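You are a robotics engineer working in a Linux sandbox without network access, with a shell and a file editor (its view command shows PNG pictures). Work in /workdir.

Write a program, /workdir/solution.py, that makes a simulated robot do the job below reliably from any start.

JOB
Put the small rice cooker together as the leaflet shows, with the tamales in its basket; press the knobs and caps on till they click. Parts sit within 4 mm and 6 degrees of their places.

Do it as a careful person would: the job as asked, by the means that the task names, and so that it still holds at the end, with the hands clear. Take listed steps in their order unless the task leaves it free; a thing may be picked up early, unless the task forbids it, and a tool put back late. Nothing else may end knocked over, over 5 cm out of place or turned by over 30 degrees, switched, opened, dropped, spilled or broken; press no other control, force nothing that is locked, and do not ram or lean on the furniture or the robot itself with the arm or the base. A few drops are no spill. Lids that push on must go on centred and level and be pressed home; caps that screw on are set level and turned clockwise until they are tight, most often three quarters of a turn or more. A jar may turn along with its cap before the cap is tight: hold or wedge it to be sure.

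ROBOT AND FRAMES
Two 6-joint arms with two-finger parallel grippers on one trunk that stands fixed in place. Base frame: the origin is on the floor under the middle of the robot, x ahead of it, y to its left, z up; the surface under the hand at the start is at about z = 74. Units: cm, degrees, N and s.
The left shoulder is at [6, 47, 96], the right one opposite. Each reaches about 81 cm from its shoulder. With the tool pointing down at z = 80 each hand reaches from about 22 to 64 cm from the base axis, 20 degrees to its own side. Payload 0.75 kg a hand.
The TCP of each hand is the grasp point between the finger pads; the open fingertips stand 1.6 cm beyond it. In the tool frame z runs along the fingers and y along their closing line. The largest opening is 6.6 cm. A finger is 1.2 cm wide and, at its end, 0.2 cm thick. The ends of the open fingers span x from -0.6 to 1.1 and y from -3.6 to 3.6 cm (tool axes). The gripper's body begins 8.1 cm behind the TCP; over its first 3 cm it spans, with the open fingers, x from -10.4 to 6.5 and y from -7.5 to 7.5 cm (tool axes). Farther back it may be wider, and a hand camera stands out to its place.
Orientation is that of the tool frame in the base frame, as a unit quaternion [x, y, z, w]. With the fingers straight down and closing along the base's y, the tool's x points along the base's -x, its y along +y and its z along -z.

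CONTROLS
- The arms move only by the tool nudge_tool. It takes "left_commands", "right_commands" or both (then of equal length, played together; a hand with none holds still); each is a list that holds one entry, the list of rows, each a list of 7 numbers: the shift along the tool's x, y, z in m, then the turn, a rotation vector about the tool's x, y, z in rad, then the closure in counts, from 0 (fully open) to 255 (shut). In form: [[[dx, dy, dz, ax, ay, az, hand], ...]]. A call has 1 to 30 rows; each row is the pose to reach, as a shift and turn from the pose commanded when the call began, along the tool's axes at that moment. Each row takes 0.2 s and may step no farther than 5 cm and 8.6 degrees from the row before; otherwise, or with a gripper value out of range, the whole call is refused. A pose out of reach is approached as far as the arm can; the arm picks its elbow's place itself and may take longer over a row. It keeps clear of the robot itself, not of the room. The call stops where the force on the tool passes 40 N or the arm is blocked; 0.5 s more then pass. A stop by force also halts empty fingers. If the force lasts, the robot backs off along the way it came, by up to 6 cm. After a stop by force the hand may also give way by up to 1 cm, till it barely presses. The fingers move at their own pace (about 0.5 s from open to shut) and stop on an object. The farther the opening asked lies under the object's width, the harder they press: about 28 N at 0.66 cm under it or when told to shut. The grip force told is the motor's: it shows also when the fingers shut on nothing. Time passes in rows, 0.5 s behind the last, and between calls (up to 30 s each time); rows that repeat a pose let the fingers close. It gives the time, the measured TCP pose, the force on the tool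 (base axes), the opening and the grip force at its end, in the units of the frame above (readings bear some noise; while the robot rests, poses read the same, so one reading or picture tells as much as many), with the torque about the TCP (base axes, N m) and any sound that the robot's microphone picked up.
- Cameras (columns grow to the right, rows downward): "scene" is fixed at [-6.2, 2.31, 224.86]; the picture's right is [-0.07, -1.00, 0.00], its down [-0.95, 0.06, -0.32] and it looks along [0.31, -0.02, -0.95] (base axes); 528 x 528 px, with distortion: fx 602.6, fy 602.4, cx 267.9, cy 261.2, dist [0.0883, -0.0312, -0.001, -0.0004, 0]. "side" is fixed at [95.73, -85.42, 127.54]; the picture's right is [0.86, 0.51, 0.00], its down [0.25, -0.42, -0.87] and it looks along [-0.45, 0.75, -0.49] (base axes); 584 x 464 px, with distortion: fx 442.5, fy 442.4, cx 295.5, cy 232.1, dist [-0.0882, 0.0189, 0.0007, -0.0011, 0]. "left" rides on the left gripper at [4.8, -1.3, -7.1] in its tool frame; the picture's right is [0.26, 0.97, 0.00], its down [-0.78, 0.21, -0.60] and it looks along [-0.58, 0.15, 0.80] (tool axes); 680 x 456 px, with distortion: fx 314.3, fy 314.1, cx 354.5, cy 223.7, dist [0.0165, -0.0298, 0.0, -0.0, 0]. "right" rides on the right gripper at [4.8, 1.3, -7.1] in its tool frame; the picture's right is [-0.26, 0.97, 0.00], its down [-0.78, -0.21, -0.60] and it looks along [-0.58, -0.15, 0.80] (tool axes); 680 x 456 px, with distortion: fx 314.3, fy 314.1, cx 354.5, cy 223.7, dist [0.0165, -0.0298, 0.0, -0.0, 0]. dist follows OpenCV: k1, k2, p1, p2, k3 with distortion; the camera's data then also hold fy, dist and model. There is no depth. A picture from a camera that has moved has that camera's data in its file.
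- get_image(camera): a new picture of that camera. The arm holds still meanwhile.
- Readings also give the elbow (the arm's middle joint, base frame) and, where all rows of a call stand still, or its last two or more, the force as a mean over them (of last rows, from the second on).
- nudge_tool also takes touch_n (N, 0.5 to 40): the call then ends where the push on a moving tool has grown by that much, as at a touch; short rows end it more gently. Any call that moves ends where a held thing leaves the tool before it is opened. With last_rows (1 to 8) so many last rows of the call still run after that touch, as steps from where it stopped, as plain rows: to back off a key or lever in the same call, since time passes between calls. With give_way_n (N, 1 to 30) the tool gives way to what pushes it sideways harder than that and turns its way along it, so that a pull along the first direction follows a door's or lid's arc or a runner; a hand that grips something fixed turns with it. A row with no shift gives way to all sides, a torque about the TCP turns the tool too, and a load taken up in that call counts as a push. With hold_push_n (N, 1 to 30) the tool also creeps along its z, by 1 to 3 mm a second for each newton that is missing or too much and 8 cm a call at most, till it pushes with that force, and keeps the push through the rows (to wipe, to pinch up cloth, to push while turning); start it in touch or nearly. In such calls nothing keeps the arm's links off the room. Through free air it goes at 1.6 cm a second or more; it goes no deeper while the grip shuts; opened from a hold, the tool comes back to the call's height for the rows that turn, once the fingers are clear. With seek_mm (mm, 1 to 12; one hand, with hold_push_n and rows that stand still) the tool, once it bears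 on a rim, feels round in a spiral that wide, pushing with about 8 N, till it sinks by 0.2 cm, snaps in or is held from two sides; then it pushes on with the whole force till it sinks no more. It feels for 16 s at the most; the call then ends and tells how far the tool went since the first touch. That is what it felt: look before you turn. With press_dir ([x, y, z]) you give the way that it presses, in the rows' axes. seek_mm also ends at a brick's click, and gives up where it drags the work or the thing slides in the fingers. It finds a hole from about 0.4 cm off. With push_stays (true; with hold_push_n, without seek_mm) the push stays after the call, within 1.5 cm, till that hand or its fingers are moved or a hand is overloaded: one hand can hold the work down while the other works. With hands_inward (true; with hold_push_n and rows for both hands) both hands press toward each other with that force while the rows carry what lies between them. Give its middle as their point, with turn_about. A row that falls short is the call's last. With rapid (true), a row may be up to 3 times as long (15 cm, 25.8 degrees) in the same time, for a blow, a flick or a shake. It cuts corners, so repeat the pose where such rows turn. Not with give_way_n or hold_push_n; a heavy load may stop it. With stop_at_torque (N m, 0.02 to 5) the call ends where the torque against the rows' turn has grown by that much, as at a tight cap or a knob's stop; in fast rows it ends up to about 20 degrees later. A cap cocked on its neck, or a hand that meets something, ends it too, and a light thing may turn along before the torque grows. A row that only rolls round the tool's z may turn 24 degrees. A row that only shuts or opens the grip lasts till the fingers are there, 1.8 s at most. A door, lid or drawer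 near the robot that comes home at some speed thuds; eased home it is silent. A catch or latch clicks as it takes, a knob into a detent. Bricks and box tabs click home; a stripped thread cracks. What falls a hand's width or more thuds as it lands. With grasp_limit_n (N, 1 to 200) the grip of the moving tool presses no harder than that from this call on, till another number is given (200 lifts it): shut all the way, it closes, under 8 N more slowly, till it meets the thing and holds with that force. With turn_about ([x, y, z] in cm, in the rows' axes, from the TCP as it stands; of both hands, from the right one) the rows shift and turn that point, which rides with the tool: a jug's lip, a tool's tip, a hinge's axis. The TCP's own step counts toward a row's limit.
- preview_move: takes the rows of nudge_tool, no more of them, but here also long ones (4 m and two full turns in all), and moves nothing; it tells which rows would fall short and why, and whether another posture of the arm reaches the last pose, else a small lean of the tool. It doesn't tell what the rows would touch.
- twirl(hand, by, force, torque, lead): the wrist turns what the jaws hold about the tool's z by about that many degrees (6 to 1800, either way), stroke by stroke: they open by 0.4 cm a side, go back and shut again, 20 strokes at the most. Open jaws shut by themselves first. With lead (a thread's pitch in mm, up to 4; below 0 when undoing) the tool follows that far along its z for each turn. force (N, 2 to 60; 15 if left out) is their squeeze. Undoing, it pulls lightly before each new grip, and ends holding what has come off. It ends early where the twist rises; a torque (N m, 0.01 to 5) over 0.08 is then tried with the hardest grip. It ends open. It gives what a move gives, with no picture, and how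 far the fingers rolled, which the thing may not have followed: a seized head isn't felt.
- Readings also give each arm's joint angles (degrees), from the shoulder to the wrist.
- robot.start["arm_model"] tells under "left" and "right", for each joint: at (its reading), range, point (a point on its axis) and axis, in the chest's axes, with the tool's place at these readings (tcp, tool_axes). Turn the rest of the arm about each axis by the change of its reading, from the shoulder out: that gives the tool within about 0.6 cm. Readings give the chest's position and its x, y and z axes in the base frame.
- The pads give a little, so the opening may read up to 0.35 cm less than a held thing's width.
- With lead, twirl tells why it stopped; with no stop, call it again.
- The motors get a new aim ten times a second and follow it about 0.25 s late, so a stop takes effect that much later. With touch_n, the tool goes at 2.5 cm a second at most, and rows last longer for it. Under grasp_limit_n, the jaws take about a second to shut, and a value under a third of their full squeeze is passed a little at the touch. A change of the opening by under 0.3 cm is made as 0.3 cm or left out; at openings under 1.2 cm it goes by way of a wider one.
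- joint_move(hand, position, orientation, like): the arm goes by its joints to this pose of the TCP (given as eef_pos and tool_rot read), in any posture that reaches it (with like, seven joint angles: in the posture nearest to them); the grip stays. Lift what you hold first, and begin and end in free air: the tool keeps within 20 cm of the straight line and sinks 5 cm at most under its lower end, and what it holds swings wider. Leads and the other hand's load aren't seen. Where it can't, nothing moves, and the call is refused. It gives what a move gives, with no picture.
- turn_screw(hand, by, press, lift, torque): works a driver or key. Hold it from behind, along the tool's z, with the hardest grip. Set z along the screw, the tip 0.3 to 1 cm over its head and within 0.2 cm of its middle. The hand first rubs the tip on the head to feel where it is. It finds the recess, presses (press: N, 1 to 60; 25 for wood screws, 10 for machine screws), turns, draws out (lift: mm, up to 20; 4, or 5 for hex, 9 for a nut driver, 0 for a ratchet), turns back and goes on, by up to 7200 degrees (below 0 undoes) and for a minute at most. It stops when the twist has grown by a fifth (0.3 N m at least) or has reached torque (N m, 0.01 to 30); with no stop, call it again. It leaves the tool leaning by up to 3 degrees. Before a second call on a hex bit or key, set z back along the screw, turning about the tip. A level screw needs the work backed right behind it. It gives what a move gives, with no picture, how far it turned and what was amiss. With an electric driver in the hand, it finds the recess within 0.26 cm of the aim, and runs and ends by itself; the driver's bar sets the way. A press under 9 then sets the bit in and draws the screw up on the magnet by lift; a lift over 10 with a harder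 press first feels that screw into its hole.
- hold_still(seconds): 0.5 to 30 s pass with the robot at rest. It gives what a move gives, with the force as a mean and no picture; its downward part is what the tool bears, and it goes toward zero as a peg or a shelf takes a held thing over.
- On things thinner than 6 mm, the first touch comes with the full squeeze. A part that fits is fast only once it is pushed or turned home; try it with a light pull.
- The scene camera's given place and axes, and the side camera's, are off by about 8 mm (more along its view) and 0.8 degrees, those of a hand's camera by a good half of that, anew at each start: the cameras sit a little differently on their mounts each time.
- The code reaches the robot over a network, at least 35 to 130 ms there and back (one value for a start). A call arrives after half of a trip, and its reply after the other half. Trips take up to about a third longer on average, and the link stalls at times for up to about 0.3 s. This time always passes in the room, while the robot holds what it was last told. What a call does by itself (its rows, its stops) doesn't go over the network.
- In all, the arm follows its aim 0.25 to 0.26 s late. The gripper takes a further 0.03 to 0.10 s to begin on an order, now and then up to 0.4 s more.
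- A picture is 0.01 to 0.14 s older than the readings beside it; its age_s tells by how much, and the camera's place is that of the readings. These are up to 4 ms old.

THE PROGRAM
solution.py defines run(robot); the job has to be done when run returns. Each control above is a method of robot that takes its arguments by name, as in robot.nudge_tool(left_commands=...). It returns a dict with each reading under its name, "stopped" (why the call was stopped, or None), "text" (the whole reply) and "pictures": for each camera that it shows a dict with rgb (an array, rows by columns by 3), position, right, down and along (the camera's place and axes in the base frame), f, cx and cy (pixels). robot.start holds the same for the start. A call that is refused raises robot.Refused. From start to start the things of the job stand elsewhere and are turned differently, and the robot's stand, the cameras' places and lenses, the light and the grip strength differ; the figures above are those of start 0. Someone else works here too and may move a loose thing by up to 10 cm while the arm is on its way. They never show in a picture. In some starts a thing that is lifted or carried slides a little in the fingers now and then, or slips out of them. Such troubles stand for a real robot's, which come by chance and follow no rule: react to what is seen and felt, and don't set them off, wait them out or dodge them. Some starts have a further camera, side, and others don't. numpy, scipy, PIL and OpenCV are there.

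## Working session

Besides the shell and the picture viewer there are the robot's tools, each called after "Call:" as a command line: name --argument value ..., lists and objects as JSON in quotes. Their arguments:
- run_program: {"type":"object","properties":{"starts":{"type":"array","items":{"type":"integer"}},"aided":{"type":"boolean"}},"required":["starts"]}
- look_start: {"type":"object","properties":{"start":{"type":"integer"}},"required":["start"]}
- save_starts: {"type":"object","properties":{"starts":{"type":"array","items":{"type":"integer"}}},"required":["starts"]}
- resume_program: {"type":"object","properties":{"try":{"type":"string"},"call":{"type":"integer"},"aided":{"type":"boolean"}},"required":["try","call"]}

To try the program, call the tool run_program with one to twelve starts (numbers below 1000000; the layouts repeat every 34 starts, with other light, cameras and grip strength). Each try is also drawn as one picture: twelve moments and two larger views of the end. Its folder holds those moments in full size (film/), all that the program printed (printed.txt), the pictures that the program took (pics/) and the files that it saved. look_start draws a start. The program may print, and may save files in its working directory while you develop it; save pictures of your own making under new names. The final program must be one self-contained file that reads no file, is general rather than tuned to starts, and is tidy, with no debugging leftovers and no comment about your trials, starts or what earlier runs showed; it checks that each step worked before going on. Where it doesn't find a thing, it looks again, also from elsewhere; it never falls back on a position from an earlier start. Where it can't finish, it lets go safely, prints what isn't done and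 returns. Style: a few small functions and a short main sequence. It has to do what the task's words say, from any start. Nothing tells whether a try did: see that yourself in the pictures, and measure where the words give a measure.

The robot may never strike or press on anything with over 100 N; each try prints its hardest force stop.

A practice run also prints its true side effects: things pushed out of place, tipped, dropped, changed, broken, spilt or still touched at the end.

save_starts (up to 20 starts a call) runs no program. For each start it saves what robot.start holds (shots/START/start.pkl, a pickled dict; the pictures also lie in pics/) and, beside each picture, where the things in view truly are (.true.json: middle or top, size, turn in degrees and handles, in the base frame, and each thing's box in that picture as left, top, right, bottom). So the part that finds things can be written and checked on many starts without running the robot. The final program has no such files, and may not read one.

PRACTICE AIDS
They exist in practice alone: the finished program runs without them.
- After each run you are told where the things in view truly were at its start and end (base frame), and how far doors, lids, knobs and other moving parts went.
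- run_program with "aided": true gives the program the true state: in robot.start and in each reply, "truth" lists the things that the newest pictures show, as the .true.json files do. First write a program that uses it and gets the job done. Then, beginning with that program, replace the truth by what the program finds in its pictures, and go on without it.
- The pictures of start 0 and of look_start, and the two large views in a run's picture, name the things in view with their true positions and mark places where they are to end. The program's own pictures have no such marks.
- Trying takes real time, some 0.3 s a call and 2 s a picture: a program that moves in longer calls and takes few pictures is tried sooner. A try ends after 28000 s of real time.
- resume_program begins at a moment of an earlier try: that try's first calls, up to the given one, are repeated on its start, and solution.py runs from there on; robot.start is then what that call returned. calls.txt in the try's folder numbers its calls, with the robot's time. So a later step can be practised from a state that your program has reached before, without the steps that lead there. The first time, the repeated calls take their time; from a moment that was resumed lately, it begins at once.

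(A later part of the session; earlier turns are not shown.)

View /workdir/v/a.png

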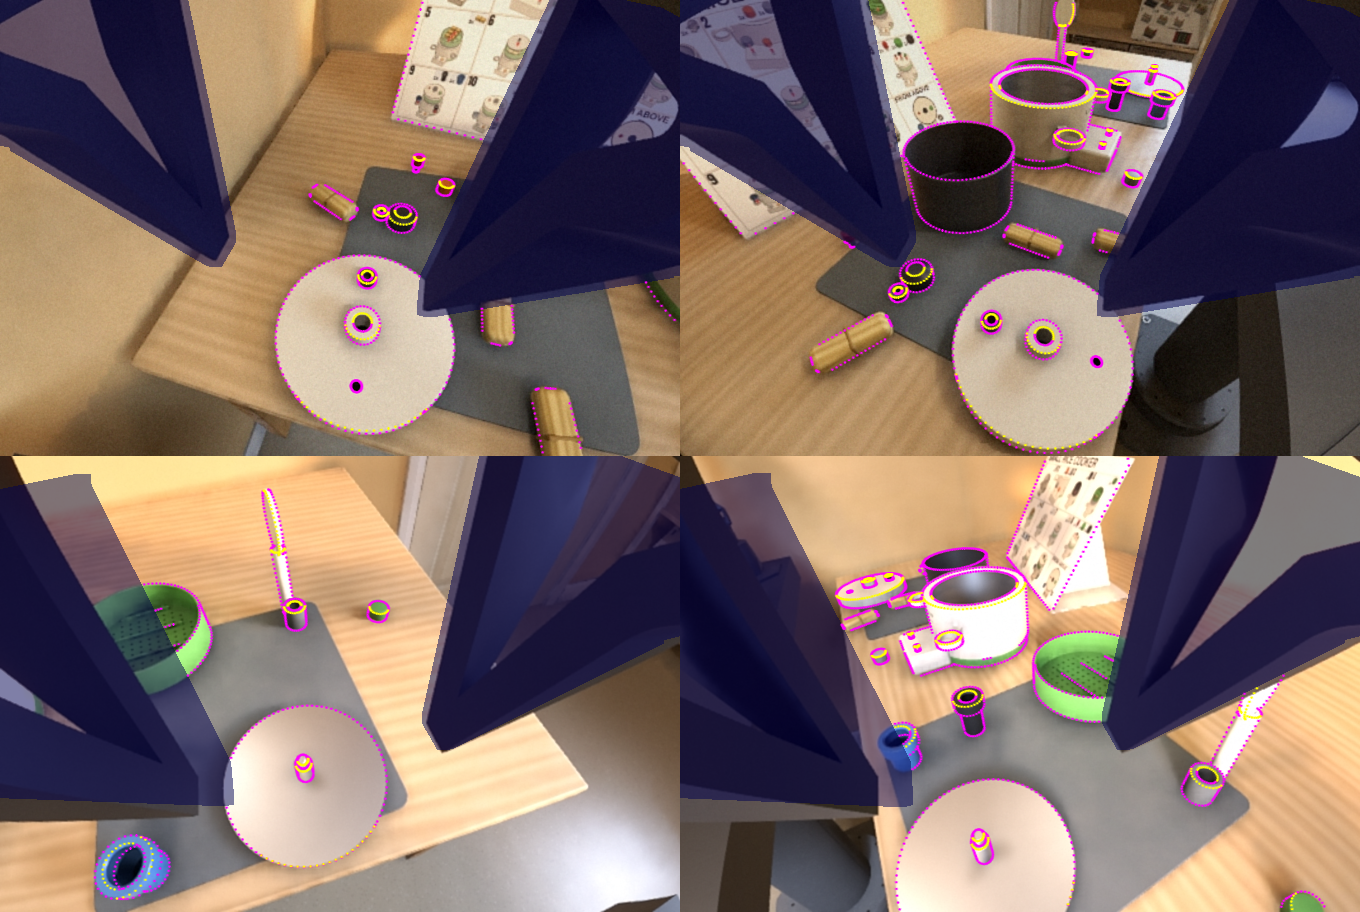

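```bash
cd /workdir; ls; ls src dev; wc -l src/*
```

```text
build.py
dev
pics
runs
shots
solution.py
src
start0
truths.py
v
dev:
D.json
D1.json
D2.2.json
an1.py
an2.py
an3.py
an4.py
an5.py
an6.py
an7.py
ba.py
ba2.py
base.py
cal_36.pkl
cal_40.pkl
cal_44.pkl
cal_48.pkl
cal_59.pkl
cal_61.pkl
cal_66.pkl
cal_68.pkl
core.py
dims.py
ex1.py
ex2.py
ex3.py
fing.py
grid.py
hid.pkl
mont.py
mounts.pkl
o1
o2
off.py
rec.py
sol.py
t1.py
t2.py
t3.py
t4.py
t5.py

src:
a_geometry.py
b_shapes.py
c_vision.py
d_belief.py
e_arm.py
f_find.py
g_survey.py
   78 src/a_geometry.py
  170 src/b_shapes.py
  121 src/c_vision.py
  121 src/d_belief.py
  158 src/e_arm.py
  167 src/f_find.py
   18 src/g_survey.py
  833 total
```

```bash
cd /workdir; cat src/a_geometry.py src/b_shapes.py
```

```text
"""Assembles the small rice cooker. Units are cm, degrees and N; poses are 4 x 4 matrices."""
import functools
import itertools
from collections import namedtuple

import cv2
import numpy as np
from scipy.spatial.transform import Rotation

# ---------------------------------------------------------------- geometry

EX, EY, EZ = np.eye(3)
TABLE = 74.0


class Trouble(Exception):
    """A step did not work out."""


def unit(v):
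    return v / np.maximum(np.linalg.norm(v, axis=-1, keepdims=True), 1e-9)


def frame(position=(0, 0, 0), rotation=np.eye(3)):
    pose = np.zeros(np.broadcast_shapes(np.shape(position)[:-1], np.shape(rotation)[:-2]) + (4, 4))
    pose[..., :3, :3], pose[..., :3, 3], pose[..., 3, 3] = rotation, position, 1
    return pose


def inv(pose):
    return np.linalg.inv(pose)


def apply(pose, points):
    """The points in the pose's parent frame; a stack of poses gives a stack of results."""
    origin = pose[:3, 3] if pose.ndim == 2 else pose[..., None, :3, 3]
    return np.asarray(points, float) @ np.swapaxes(pose[..., :3, :3], -1, -2) + origin


def turn(axis, degrees):
    """Rotation matrices about a unit axis."""
    a = np.radians(degrees)[..., None, None]
    cross = np.cross(np.eye(3), axis)
    return np.eye(3) + np.sin(a) * cross + (1 - np.cos(a)) * (cross @ cross)


def upright(position, yaw=0.0):
    return frame(position, turn(EZ, yaw))


def angle(a, b):
    return np.degrees(np.arccos(np.clip(np.sum(unit(a) * unit(b), -1), -1, 1)))


def heading(v):
    return np.degrees(np.arctan2(v[..., 1], v[..., 0]))


def wrap(degrees, period=360):
    return (degrees + period / 2) % period - period / 2


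def shifted(pose, by):
    return frame(pose[..., :3, 3] + by, pose[..., :3, :3])


def twisted(pose, twist):
    """The pose after a shift and a turn (rad) about its own origin, both in its parent's axes."""
    return frame(pose[:3, 3] + twist[:3], Rotation.from_rotvec(twist[3:]).as_matrix() @ pose[:3, :3])


def twist_between(a, b):
    return np.r_[b[:3, 3] - a[:3, 3], Rotation.from_matrix(b[:3, :3] @ a[:3, :3].T).as_rotvec()]


def spread(position, degrees):
    """Standard deviations of a twist, from numbers or triples."""
    return np.r_[np.broadcast_to(position, 3), np.radians(np.broadcast_to(degrees, 3))]
# ---------------------------------------------------------------- shapes

class Shape:
    """A union of tubes and boxes, with samples along the edges that a camera can see."""

    def __init__(self):
        self.tubes, self.boxes, self.edges = [], [], np.zeros((0, 12))

    def edge(self, points, tangents, normals, rounding, swing=45, crease=0.5):
        """Edge samples: the surface normal swings by +-swing about `normals`, round `points`."""
        columns = np.broadcast_arrays(points, tangents, normals, [rounding, np.radians(swing), crease])
        self.edges = np.vstack([self.edges, np.hstack(columns)])
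        return self

    def line(self, a, b, count, normal, rounding=0.0, swing=0, crease=1):
        return self.edge(np.linspace(a, b, count + 2)[1:-1], unit(np.subtract(b, a)), normal, rounding, swing, crease)

    def rim(self, radius, z, out, up, rounding=0.08, at=(0, 0), crease=0.5):
        radial = turn(EZ, np.arange(0, 360, 12 if radius < 3 else 4)) @ EX
        points = radial * (radius - out * rounding) + [*at, z - up * rounding]
        return self.edge(points, np.cross(EZ, radial), unit(out * radial + up * EZ), rounding,
                         45 if out and up else 90, crease)

    def tube(self, radius, z0, z1, bore=0, at=(0, 0), rounding=0.08, rims=True):
        self.tubes.append((*at, z0, z1, radius, bore, 0.06 + 0.3 * rounding))
        self.line((*at, z0), (*at, z1), int(np.clip(3 * (z1 - z0), 1, 14)), EX, radius, 180, 0)
        if rims:
            self.rim(radius, z0, 1, -1, rounding, at).rim(radius, z1, 1, 1, rounding, at)
        if rims and bore:
            self.rim(bore, z1, -1, 1, rounding, at)
        return self

    def box(self, centre, half, rounding):
        self.boxes.append((*centre, *half, 0.06 + 0.45 * rounding))
        core = np.array(half) - rounding
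        for i, along in enumerate(np.eye(3)):
            u, v = np.roll(along, 1), np.roll(along, 2)
            for side in (u + v, u - v, v - u, -u - v):
                self.line(centre + (side - along) * core, centre + (side + along) * core, 14 if half[i] > 3 else 5,
                          unit(side), rounding, 45, 0.3 * (rounding < 0.5))
        return self

    def outline(self, eye):
        """Points, tangents, outward normals and weights of the edges that face the eye."""
        p, t, m = self.edges[:, :3], self.edges[:, 3:6], self.edges[:, 6:9]
        rounding, swing, crease = self.edges[:, 9:].T
        sight = eye - p
        sight -= np.sum(sight * t, 1)[:, None] * t
        sine = np.minimum(rounding / (np.linalg.norm(sight, axis=1) + 1e-6), 1)[:, None]
        sight = unit(sight)
        aside = np.sqrt(1 - sine ** 2) * np.cross(t, sight)
        normals = np.array([sine * sight + aside, sine * sight - aside, m])
        weight = 1.0 * (np.sum(normals * m, 2) >= np.cos(swing))
        weight[2] = crease * (np.sum(sight * m, 1) > np.sin(swing))
        k, i = np.nonzero(weight)
        return p[i] + rounding[i, None] * normals[k, i], t[i], normals[k, i], weight[k, i]

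    def hides(self, points, eye):
        """Which of the points this shape hides from the eye."""
        ray = eye - points
        ray[np.abs(ray) < 1e-9] = 1e-9
        hidden = np.zeros(len(points), bool)
        for x, y, z0, z1, radius, bore, slack in self.tubes:
            span = np.sort((np.array([[z0 + slack], [z1 - slack]]) - points[:, 2]) / ray[:, 2], 0).clip(0, 1)
            start, way = points[:, :2] - (x, y), ray[:, :2]
            nearest = np.clip(-np.sum(start * way, 1) / np.sum(way * way, 1), *span)
            r = np.linalg.norm(start + np.array([nearest, *span])[..., None] * way, axis=2)
            hidden |= (span[1] > span[0]) & (r[0] < radius - slack) & (r[1:].max(0) > bore + slack * (bore > 0))
        for box in np.array(self.boxes):
            half = box[3:6] - box[6]
            span = np.sort([(box[:3] - half - points) / ray, (box[:3] + half - points) / ray], 0)
            hidden |= span[0].max(1).clip(0) < span[1].min(1).clip(None, 1)
        return hidden

    def hulls(self):
        """The corner points of each convex piece."""
        ring, corners = turn(EZ, np.arange(0, 360, 20)) @ EX, np.array(list(itertools.product((-1, 1), repeat=3)))
        return ([np.vstack([ring * radius + [x, y, z] for z in (z0, z1)]) for x, y, z0, z1, radius, *_ in self.tubes]
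                + [box[:3] + corners * box[3:6] for box in np.array(self.boxes)])

    def distance(self, points):
        """Signed distance of the points from the shape; narrow bores count as filled."""
        best = np.full(len(points), np.inf)
        gaps = [np.abs(points - box[:3]) - box[3:6] for box in np.array(self.boxes)]
        for x, y, z0, z1, radius, bore, _ in self.tubes:
            r = np.hypot(points[:, 0] - x, points[:, 1] - y)
            across = np.maximum(r - radius, bore - r) if bore > 3 else r - radius
            gaps.append(np.c_[across, np.maximum(z0 - points[:, 2], points[:, 2] - z1)])
        for gap in gaps:
            best = np.minimum(best, np.linalg.norm(gap.clip(0), axis=1) + gap.max(1).clip(None, 0))
        return best


def body_shape():
    """Origin under the axis; x to the right as seen from the console, y to the back."""
    shape = Shape().tube(9.2, 1.7, 11.5, 7.72, rims=False).tube(8.87, 0, 3.3, rims=False)
    shape.rim(9.2, 11.5, 1, 1, 0.02, crease=0.2).rim(7.72, 11.5, -1, 1, 0.05, crease=0).rim(7.72, 11.27, 1, 1, 0.01)
    shape.rim(9.2, 1.7, 1, -1, 0.3).rim(8.87, 0, 1, -1, 0.05).box((0, -10.5, 2.02), (5.0, 4.5, 2.02), 0.6)
    for x in (-2.6, 2.6):
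        shape.tube(0.4, 4.0, 4.9, at=(x, -12.9), rounding=0.05)
    return shape.tube(2.37, 7.3, 8.4, 1.87, (-9.3, -8.4), 0.06).tube(2.07, 7.3, 8.4, 1.57, (9.3, -8.4), 0.06)


def pot_shape():
    return Shape().tube(7.5, 0, 9.4, 7.3, rims=False).rim(7.5, 0, 1, -1, 0.2).rim(7.4, 9.4, 0, 1, 0.1)


def basket_shape():
    shape = Shape().tube(8.37, 0.74, 5.0, 8.12, rims=False).tube(8.2, 0.6, 1.0, rims=False)
    shape.rim(8.37, 0.74, 1, -1).rim(8.245, 5.0, 0, 1, 0.125)
    for y, half in ((2.13, 4.3), (-2.13, 4.3), (6.4, 3.0), (-6.4, 3.0)):
        shape.line((-half, y, 1.36), (half, y, 1.36), 14, EZ, 0.1, 90, 0)
    return shape


def outer_lid_shape():
    shape = Shape().tube(8.95, 0, 2.4, rounding=0.15).tube(1.7, 2.4, 4.0, 0.9)
    return shape.tube(1.0, 2.4, 3.6, 0.57, (5.5, 0)).rim(0.5, 2.4, -1, 1, 0.02, (-5.5, 0), 1)


def paddle_shape():
    shape = Shape().tube(0.9, 0, 10.2)
    shape.boxes += [(0, 0, 13.3, 2.4, 0.3, 1.9, 0.15), (0, 0, 13.3, 1.3, 0.3, 3.55, 0.15)]
    radial = turn(EY, np.arange(-150, 151, 7.5)) @ EZ
    outward = unit(radial / [2.6, 1, 3.7])
    for face in (EY, -EY):
        shape.edge(radial * [2.55, 0, 3.65] + 13.3 * EZ + 0.25 * face, np.cross(EY, outward), unit(outward + face), 0.05)
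    return shape


def leaflet_shape():
    shape, corners = Shape(), np.array([(0, -21.1, 0), (0, 21.1, 0), (0, 21.1, 30), (0, -21.1, 30)])
    shape.boxes.append((0.3, 0, 15, 0.3, 21.1, 15, 0.15))
    for a, b in zip(corners, np.roll(corners, 1, 0)):
        shape.line(a, b, 30, unit(a + b - 30 * EZ), 0.01, 90, 0)
    return shape


def finger_edges(opening):
    """The sharp edges of both fingers in the tool frame."""
    shape, tip, heel = Shape(), (0.88, 0, 1.64), (-0.12, 0, 1.64)
    for side in (1, -1):
        for a, b, count in ((tip, heel, 6), (heel, (-2.12, 0.55, -4), 20), ((0.88, 0.2, 1.64), (1.72, 1.97, -2.5), 20)):
            a, b = (np.add(p, opening / 2 * EY) * [1, side, 1] for p in (a, b))
            shape.line(a, b, count, unit([4.8, 0, -7.1] - a))
    return shape


def finger_hulls(opening):
    """Corner points of the convex pieces of both fingers in the tool frame."""
    blade = [(x, y, 1.64) for x in (-0.12, 0.88) for y in (0, 0.2)]
    blade += [(1.95, 0.5, -3.6), (1.9, 2.35, -3.3), (-2.55, 0.65, -5.2), (-2.55, 2.5, -5.2)]
    knuckle = [(x, y, z) for y in (0.55, 2.5) for x, z in ((1.9, -3.4), (2.4, -4.2), (2.45, -5), (1.9, -5.6), (-2.5, -5.2))]
    return [np.add(piece, opening / 2 * EY) * [1, side, 1] for side in (1, -1) for piece in (blade, knuckle)]


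SHAPES = {
    "body": body_shape(), "pot": pot_shape(), "basket": basket_shape(), "outer lid": outer_lid_shape(),
    "inner lid": Shape().tube(8.42, 0.72, 0.98, rounding=0.05).tube(0.8, 1.0, 4.2).tube(0.53, 4.2, 5.2),
    "drip cup": Shape().tube(2.29, 3.18, 4.8, 1.65).tube(1.68, 0, 3.18),
    "paddle holder": Shape().tube(1.99, 4.45, 6.1, 1.13).tube(1.42, 0, 4.45),
    "float valve": Shape().tube(0.79, 1.22, 2.7).tube(0.4, 0, 1.22, rounding=0.04),
    "lid knob": Shape().tube(1.9, 0, 1.79).rim(1.05, 2.2, 1, 1, 0.02),
    "vent cap": Shape().tube(1.45, 0, 1.7, rounding=0.12),
    "timer knob": Shape().tube(1.35, 0, 1.8, rounding=0.12),
    "button cap": Shape().tube(1.05, 0, 1.6, rounding=0.12),
    "tamale": Shape().box((0, 0, 1.1), (3.95, 1.35, 1.1), 0.74),
    "paddle": paddle_shape(), "leaflet": leaflet_shape(),
    "paddle socket": Shape().tube(1.5, 0, 3.45, 0.92), "valve socket": Shape().tube(1.02, 0, 1.0, 0.45),
}
```

```bash
cd /workdir; cat src/c_vision.py src/d_belief.py
```

```text
# ---------------------------------------------------------------- pictures

GAMMA = 2.2
WOOD = (188, 154, 114)


def table_grid(cell, low=(22, -68), high=(84, 68)):
    x, y = np.meshgrid(np.arange(low[0], high[0], cell), np.arange(low[1], high[1], cell))
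    return np.dstack([x, y, np.full_like(x, TABLE + 0.2, float)])


def sample(image, pixels):
    flat = np.float32(pixels).reshape(len(pixels), -1, 2)
    values = cv2.remap(image, flat, None, cv2.INTER_LINEAR, borderMode=cv2.BORDER_REPLICATE)
    return values.reshape(pixels.shape[:-1] + image.shape[2:])


def camera_pose(picture):
    axes = np.array([picture["right"], picture["down"], picture["along"]], float).T
    return frame(picture["position"], Rotation.from_matrix(axes).as_matrix())


class View:
    """One picture, with the camera that took it."""

    def __init__(self, picture, camera):
        self.rgb, self.camera, self.pose = picture["rgb"], camera, camera.pose
        self.focal = np.array([picture["f"], picture.get("fy", picture["f"])])
        self.centre = np.array([picture["cx"], picture["cy"]])
        self.dist = np.array(picture.get("dist", np.zeros(5)), float)
        self.free = np.ones(self.rgb.shape[:2], np.uint8)
        self.layers = [self.slopes(0.7, 1), self.slopes(2.5, 2.5)]

    def slopes(self, blur, boost):
        """Slopes in linear light, and the gain that evens them out between dark and bright places."""
        tone = cv2.GaussianBlur(np.float32(self.rgb / 255) ** GAMMA, (0, 0), blur)
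        level = cv2.blur(tone.mean(2), (3, 3)) ** (1 / GAMMA) + 0.02
        gain = boost * 40 / (level + 0.2) / (GAMMA * level ** (GAMMA - 1))
        return [cv2.Sobel(tone, cv2.CV_32F, *order, scale=1 / 8) for order in ((1, 0), (0, 1))] + [gain]

    def without(self, hulls, margin):
        """The picture's free part less the convex hulls of these point sets."""
        covered = np.zeros_like(self.free)
        for points in hulls:
            if np.all((points - self.pose[:3, 3]) @ self.pose[:3, 2] > -1):
                cv2.fillConvexPoly(covered, cv2.convexHull(np.int32(self.project(points).clip(-3000, 3000))), 1)
        return self.free * (1 - cv2.dilate(covered, np.ones((2 * margin + 1,) * 2, np.uint8)))

    def colours(self):
        """Lightness, redness and blueness of each pixel, as log ratios to those of the wooden table."""
        pixels = self.project(table_grid(1.5).reshape(-1, 3))
        seen = np.float32(sample(self.rgb, np.vstack([pixels[self.shows(pixels)], self.centre])))
        seen = seen[(seen[:, 2] < 0.78 * seen[:, 0]) & (seen[:, 0] > seen[:, 1]) & (seen[:, 0] > 60)]
        log = np.log((self.rgb + np.float32(8)) / (np.median(np.vstack([seen, WOOD]), 0) + 8))
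        return np.float32(np.dstack([log.mean(2), log[..., 0] - log[..., 1], log[..., 2] - log[..., 1]]))

    def project(self, points):
        local = (points - self.pose[:3, 3]) @ self.pose[:3, :3]
        xy = local[..., :2] / np.maximum(local[..., 2:], 0.05)
        x, y = xy[..., :1], xy[..., 1:]
        k1, k2, p1, p2, k3 = self.dist
        r2 = np.minimum(x * x + y * y, 2.2)
        xy = xy * (1 + r2 * (k1 + r2 * (k2 + r2 * k3)) + 2 * p1 * y + 2 * p2 * x) + r2 * [p2, p1]
        return xy * self.focal + self.centre

    def shows(self, pixels):
        size = np.array(self.free.shape[::-1])
        cell = np.clip(pixels, 0, size - 1).astype(int)
        return np.all((pixels > 2) & (pixels < size - 3), -1) & (self.free[cell[..., 1], cell[..., 0]] > 0)

    def edginess(self, pixels, normals, coarse=False):
        """Strength (0..1) of an edge across the normals at pixels (samples, places, 2), and the raw slope."""
        gx, gy, gain = (sample(layer, pixels) for layer in self.layers[int(coarse)])
        nx, ny = normals[:, None, :1], normals[:, None, 1:]
        across = np.linalg.norm(gx * nx + gy * ny, axis=2)
        excess = ((across - 1.5 * np.linalg.norm(gy * nx - gx * ny, axis=2)) * gain - 0.15).clip(0)
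        return excess / (excess + 1.2), across

    def outline(self, thing, others):
        """Points, pixels, outward pixel normals and weights of the thing's visible edges."""
        eye, pose = self.pose[:3, 3], thing.pose
        points, tangents, normals, weight = thing.shape.outline(apply(inv(pose), eye))
        points, ahead, outward = (apply(pose, points + 0.02 * d) for d in (0, tangents, normals))
        pixels = self.project(points)
        keep = self.shows(pixels)
        for other in [thing] + [other for other in others if other is not thing]:
            if keep.any():
                local = inv(other.pose)
                keep[keep] = ~other.shape.hides(apply(local, points[keep]), apply(local, eye))
        points, pixels = points[keep], pixels[keep]
        across = unit(self.project(ahead[keep]) - pixels)[:, ::-1] * [1, -1]
        across *= np.where(np.sum(across * (self.project(outward[keep]) - pixels), 1) < 0, -1, 1)[:, None]
        return points, pixels, across, weight[keep]

    def peaks(self, pixels, normals, reach):
        """Offsets and strengths of the picture's edges along each normal."""
        steps = np.arange(-np.ceil(reach) - 1, np.ceil(reach) + 2)
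        strength, slope = self.edginess(pixels[:, None] + steps[:, None] * normals[:, None], normals)
        before, here, after = slope[:, :-2], slope[:, 1:-1], slope[:, 2:]
        peak = (here > before) & (here >= after)
        offsets = steps[1:-1] + peak * 0.5 * (after - before) / np.maximum(2 * here - before - after, 1e-6)
        return offsets, strength[:, 1:-1] * peak

    def support(self, thing, others, reach=1.5):
        """The share of the thing's visible outline that lies on edges, and how much outline there is."""
        _, pixels, normals, weight = self.outline(thing, others)
        if len(pixels) < 4:
            return 0.0, 0.0
        offsets, strength = self.peaks(pixels, normals, reach)
        return weight @ (strength * (np.abs(offsets) < reach)).max(1) / weight.sum(), weight.sum()

    def best_shift(self, pixels, normals, weight, reach):
        """The shift in pixels that lays an outline best on the picture's edges."""
        pick = np.linspace(0, len(pixels) - 1, min(len(pixels), 200)).astype(int)
        steps = np.linspace(-reach, reach, 51)
        shifts = np.stack(np.meshgrid(steps, steps), -1).reshape(-1, 2)
        places = pixels[pick, None] + shifts
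        strength = np.where(self.shows(places), self.edginess(places, normals[pick], reach > 25)[0], 0.15)
        score = cv2.GaussianBlur((weight[pick] @ strength).reshape(51, 51), (0, 0), 1.0).ravel()
        return shifts[np.argmax(score * (1 - 0.15 * np.sum(shifts ** 2, 1) / reach ** 2))]
# ---------------------------------------------------------------- what is where, and how surely

class Node:
    """A pose relative to a parent node, or to the base frame."""

    def __init__(self, local, parent=None):
        self.local, self.parent = local, parent

    @property
    def pose(self):
        return self.parent.pose @ self.local if self.parent else self.local

    def motions(self):
        """The twists, in the parent's axes, that go with the node's six unknowns."""
        return np.eye(6)

    def correct(self, step):
        self.local = twisted(self.local, step)


class Thing(Node):
    def __init__(self, name, local, parent=None, shape=None):
        super().__init__(local, parent)
        self.name, self.shape = name, shape or SHAPES[name]


class Belief:
    """A Kalman filter over nodes, fed by fitting outlines to the edges in pictures."""

    def __init__(self):
        self.slots, self.cov = {}, np.zeros((0, 0))

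    def doubt(self, node, deviations, keep=0.0):
        """Makes the node as uncertain as told; `keep` is the share of the old error that stays."""
        if node not in self.slots:
            self.slots[node] = slice(len(self.cov), len(self.cov) + 6)
            self.cov = np.pad(self.cov, (0, 6))
        slot = self.slots[node]
        self.cov[slot] *= keep
        self.cov[:, slot] *= keep
        self.cov[slot, slot] += np.diag(np.square(deviations))
        return node

    def save(self):
        return self.cov.copy(), [(node, dict(vars(node))) for node in self.slots]

    def restore(self, saved):
        self.cov = saved[0].copy()
        for node, state in saved[1]:
            vars(node).update(state)

    def correct(self, step):
        for node, slot in self.slots.items():
            node.correct(step[slot])

    def jacobian(self, node):
        """How the node twists about the base frame's origin for each unknown."""
        result = np.zeros((6, len(self.cov)))
        while node:
            if node in self.slots:
                own = np.kron(np.eye(2), node.parent.pose[:3, :3] if node.parent else np.eye(3)) @ node.motions()
                own[:3] += np.cross(node.pose[:3, 3], own[3:].T).T
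                result[:, self.slots[node]] = own
            node = node.parent
        return result

    def pixel_jacobian(self, view, thing, points, normals):
        """How far the thing's points move along the pixel normals for each unknown."""
        pixels = view.project(points)
        slope = np.stack([np.sum((view.project(points + 0.01 * d) - pixels) * normals, 1) for d in np.eye(3)], 1) / 0.01
        return np.hstack([slope, np.cross(points, slope)]) @ (self.jacobian(thing) - self.jacobian(view.camera))

    def update(self, jacobian, residual, deviations):
        spreads = jacobian @ self.cov @ jacobian.T + np.diag(np.square(deviations))
        gain = np.linalg.solve(spreads, jacobian @ self.cov).T
        self.correct(gain @ residual)
        self.cov = self.cov - gain @ spreads @ gain.T

    def follow(self, views):
        for view in views:
            if view.camera in self.slots:
                view.pose = view.camera.pose

    def lock(self, view, thing, others):
        """Looks for the thing as widely as it is uncertain, and moves the belief there."""
        self.follow([view])
        points, pixels, normals, weight = view.outline(thing, others)
        if len(points) > 15:
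            jacobian = self.pixel_jacobian(view, thing, np.tile(points.mean(0), (2, 1)), np.eye(2))
            reach = min(3 * np.linalg.eigvalsh(jacobian @ self.cov @ jacobian.T).max() ** 0.5, 110)
            if reach > 6:
                self.update(jacobian, view.best_shift(pixels, normals, weight, reach), [1 + 0.04 * reach] * 2)
                self.follow([view])

    def fit(self, views, things, others, reaches=(6, 3, 2)):
        """Lays the things' outlines on the edges that lie within reach (pixels) of them."""
        prior = information = np.linalg.inv(self.cov)
        moved = np.zeros(len(prior))
        for reach in reaches:
            self.follow(views)
            rows = []
            for view, thing in itertools.product(views, things):
                points, pixels, normals, weight = view.outline(thing, others)
                if len(points) > 3:
                    rows.append((self.pixel_jacobian(view, thing, points, normals), weight / (1 + weight.sum() / 100),
                                 *view.peaks(pixels, normals, reach)))
            if not rows:
                break
            jacobian, weight, offsets, strength = (np.concatenate(column) for column in zip(*rows))
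            step = np.zeros(len(prior))
            for width in reach * np.array([0.5, 0.45, 0.4, 0.35, 0.3, 0.27]):
                likely = strength * np.exp(-0.5 * ((offsets - (jacobian @ step)[:, None]) / width) ** 2)
                total = likely.sum(1) + 1e-9
                trust = weight * total / (total + 0.15) / (2 * width ** 2 + 2)
                information = (jacobian.T * trust) @ jacobian + prior
                pull = jacobian.T @ (trust * (likely * offsets).sum(1) / total) - prior @ moved
                step = np.linalg.solve(information, pull)
            self.correct(step)
            moved += step
        self.cov = np.linalg.inv(information)
        self.follow(views)
```

```bash
cd /workdir; cat src/e_arm.py src/g_survey.py build.py
```

```text
# ---------------------------------------------------------------- arms

UPPER_ARM, FOREARM, HAND = 30.59, 30.0, 20.0
JOINT_AXES = (EZ, EY, EY, EZ, EY, EZ)
JOINT_RANGE = np.array([[-170, -85, 14, -168, 14, -168], [170, 78, 160, 168, 120, 168]])
WIDEST = 6.59


def links(q):
    """The frames of the six joints and of the tool, relative to the shoulder, for stacks of joint angles."""
    frames = [np.eye(4)]
    for i, (axis, length) in enumerate(zip(JOINT_AXES, (0, 0, UPPER_ARM, FOREARM, 0, 0))):
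        frames.append(frames[-1] @ frame(length * EZ, turn(axis, q[..., i])))
    return frames[1:] + [frames[-1] @ frame(HAND * EZ)]


def joint_angles(tool):
    """The elbow-up joint angles for stacks of tool poses relative to the shoulder; NaN beyond reach."""
    wrist = tool[..., :3, 3] - HAND * tool[..., :3, 2]
    span = np.linalg.norm(wrist, axis=-1)
    span = np.where((span < UPPER_ARM + FOREARM) & (span > 5), span, np.nan)
    lift = np.degrees(np.arccos((UPPER_ARM ** 2 + span ** 2 - FOREARM ** 2) / (2 * UPPER_ARM * span)))
    elbow = np.degrees(np.arccos((span ** 2 - UPPER_ARM ** 2 - FOREARM ** 2) / (2 * UPPER_ARM * FOREARM)))
    waist, shoulder = heading(wrist), angle(wrist, EZ) - lift
    hand = turn(EY, -shoulder - elbow) @ turn(EZ, -waist) @ tool[..., :3, :3]
    return np.stack([waist, shoulder, elbow, heading(hand[..., 2]), angle(hand[..., 2], EZ),
                     heading(hand[..., 2, :] * [-1, 1, 1])], -1)


def pointing(azimuth, tilt, roll=0.0):
    """A tool rotation whose fingers lean from straight down toward the azimuth, the camera beneath them."""
    return turn(EZ, azimuth) @ turn(EY, np.subtract(180, tilt)) @ turn(EZ, roll)


def lead(q, drift):
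    """How far the command has to lead each joint against its sag, and its friction in the way it drifts."""
    out = UPPER_ARM * np.sin(np.radians(q[1])) + FOREARM * np.sin(np.radians(q[1] + q[2]))
    sag = np.array([0, 0.044 * out - 0.7, 0.45, 0, 0.3, 0])
    friction = np.array([0.14, 0.023 * out, 0.35, 0.25, 0.25, 0.2])
    return friction * drift - sag


class Joints(Node):
    """The way from shoulder to tool; its unknowns are the offsets of the joints' readings."""

    def __init__(self, parent):
        self.parent, self.read, self.offsets = parent, np.zeros(6), np.zeros(6)

    @property
    def local(self):
        return links(self.read + self.offsets)[-1]

    def motions(self):
        *joints, tool = links(self.read + self.offsets)
        axes = [joint[:3, :3] @ axis for joint, axis in zip(joints, JOINT_AXES)]
        return np.array([np.r_[np.cross(a, tool[:3, 3] - joint[:3, 3]), a] for joint, a in zip(joints, axes)]).T

    def correct(self, step):
        self.offsets = self.offsets + np.degrees(step)


class Arm:
    """One arm with its hand and camera. Poses are true ones; joint angles are as the motors read them."""

    def __init__(self, robot, belief, name):
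        self.robot, self.belief, self.name, self.side = robot, belief, name, 1 if name == "left" else -1
        self.shoulder = frame(np.add(robot.start["chest position"], (6, 47 * self.side, 0)))
        self.base = belief.doubt(Node(self.shoulder), spread(0.9, (0.25, 0.25, 0.01)))
        self.joints = belief.doubt(Joints(self.base), np.radians([1.2, 1.2, 1.5, 3, 3, 3]))
        self.tool = belief.doubt(Node(np.eye(4), self.joints), spread(0.1, 0.25))
        self.drift, self.grip, self.held, self.reply = np.zeros(6), 0, None, robot.start
        self.joints.read = joint_angles(inv(self.shoulder) @ self.read_pose())
        mount = inv(self.read_pose()) @ camera_pose(robot.start["pictures"][name])
        self.camera = belief.doubt(Node(mount, self.tool), spread(0.3, 0.3))

    def reading(self, what):
        return self.reply[f"{self.name}_{what}"]

    def read_pose(self):
        return frame(self.reading("eef_pos"), Rotation.from_quat(self.reading("tool_rot")).as_matrix())

    @property
    def q(self):
        return self.joints.read

    def stand(self, q):
        """Takes note of new joint angles; the small error that the arm's model leaves fades as it moves."""
        keep = np.exp(-np.abs(q - self.q) @ [1, 1, 1, 0.4, 0.4, 0.3] / 60)
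        self.joints.read = q
        self.tool.local = twisted(np.eye(4), keep * twist_between(np.eye(4), self.tool.local))
        self.belief.doubt(self.tool, spread(0.1, 0.25) * np.sqrt(1.01 - keep ** 2), keep)

    def solve(self, poses):
        return joint_angles(inv(self.base.pose) @ poses @ inv(self.tool.local)) - self.joints.offsets

    def pose_at(self, q):
        return self.base.pose @ links(q + self.joints.offsets)[-1] @ self.tool.local

    def hulls(self):
        """Rough convex pieces round the upper arm, the forearm and the hand."""
        spine = [(self.base.pose @ links(self.q)[i])[:3, 3] for i in (1, 2, 4, 6)]
        star = np.vstack([np.eye(3), -np.eye(3)])
        return [np.vstack([a + star * r, b + star * r]) for a, b, r in zip(spine, spine[1:], (7, 6, 9))]

    def send(self, poses, **options):
        """One call through command poses that are given relative to the present command."""
        rows = [[*(pose[:3, 3] / 100), *Rotation.from_matrix(pose[:3, :3]).as_rotvec(), self.grip] for pose in poses]
        self.reply = self.robot.nudge_tool(**{f"{self.name}_commands": [np.array(rows, float).tolist()]}, **options)
        q = joint_angles(inv(self.shoulder) @ self.read_pose())
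        if not np.isnan(q).any():
            self.stand(q)
        return self.reply["stopped"]

    def follow(self, path, pace=1.0, **options):
        """Goes through the joint angles of the path, leading each joint by its friction. Tells why it stopped."""
        commands = [self.q + lead(self.q, self.drift)]
        for before, q in zip([self.q, *path], path):
            self.drift = np.clip(self.drift + (q - before) / 0.04, -1, 1)
            commands.append(q + lead(q, self.drift))
        poses = links(evenly(np.array(commands), pace))[-1]
        for first in range(0, len(poses) - 1, 29):
            part = inv(poses[first]) @ poses[first + 1:first + 30]
            if self.send([*part, part[-1]], **options):
                return self.reply["stopped"]

    def line(self, goal, start=None):
        """The joint angles along a straight way to a pose."""
        start = self.tool.pose if start is None else start
        twist = twist_between(start, goal)
        count = int(np.linalg.norm(twist * [1, 1, 1, 15, 15, 15]) / 1.0) + 1
        return self.solve(np.array([twisted(start, twist * (i + 1) / count) for i in range(count)]))

    def set_fingers(self, opening, **options):
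        self.grip = float(np.clip(255 * (1 - opening / WIDEST), 0, 255))
        self.send([np.eye(4)] * 4, **options)

    def picture(self):
        return self.robot.get_image(camera=self.name)["pictures"][self.name]

    def view(self, picture, opening):
        """The picture as a view with the fingers taken out, after fitting the camera's mount to them."""
        view, fingers = View(picture, self.camera), Thing("fingers", np.eye(4), self.tool, finger_edges(opening))
        self.belief.lock(view, fingers, [])
        self.belief.fit([view], [fingers], [])
        view.free = view.without([apply(self.tool.pose, hull) for hull in finger_hulls(opening)], 5)
        return view


def evenly(path, pace):
    """Joint angles along the path, a row apart, with a soft start and end."""
    path = np.concatenate([np.linspace(a, b, 6, endpoint=False) for a, b in zip(path, path[1:])] + [path[-1:]])
    poses = links(path)[-1]
    shift = np.linalg.norm(np.diff(poses[:, :3, 3], axis=0), axis=1)
    swing = Rotation.from_matrix((inv(poses[:-1]) @ poses[1:])[:, :3, :3]).magnitude()
    way = np.r_[0, np.cumsum(np.maximum(shift / 4.0, np.degrees(swing) / 7.5) / pace + 1e-9)]
    speed = np.convolve(np.ones(int(way[-1]) + 1), np.ones(1 if way[-1] < 1 else 3))
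    marks = np.r_[0, np.cumsum(speed)] / speed.sum() * way[-1]
    return np.stack([np.interp(marks, way, joint) for joint in path.T], 1)
def register(belief, view, anchors):
    """Corrects the arm's model from one picture of known things, however far off it still is."""
    before, outcomes = belief.save(), []
    seen = sorted((thing for thing in anchors if view.outline(thing, anchors)[3].sum() > 30),
                  key=lambda thing: -view.outline(thing, anchors)[3].sum())
    for first in range(len(seen)):
        for thing in seen[first:] + seen[:first]:
            belief.lock(view, thing, anchors)
        belief.fit([view], anchors, anchors, (10, 6, 3, 2))
        shares, amounts = np.array([view.support(thing, anchors) for thing in anchors]).T
        outcomes.append((shares @ amounts / (amounts.sum() + 8), belief.save()))
        belief.restore(before)
        if outcomes[-1][0] > 0.55:
            break
    share, state = max(outcomes, key=lambda outcome: outcome[0], default=(0, before))
    belief.restore(state if share > 0.42 else before)
    belief.follow([view])
    return share
"""build.py [extra dev files...] -> solution.py ; with -m writes dev/sol.py (module for offline use)"""
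import sys,glob
args=sys.argv[1:]; out='/workdir/solution.py'
if args and args[0]=='-m': out='/workdir/dev/sol.py'; args=args[1:]
files=sorted(glob.glob('/workdir/src/*.py'))+['/workdir/dev/'+a for a in args]
open(out,'w').write('\n\n'.join(open(f).read().rstrip('\n')+'\n' for f in files))
```

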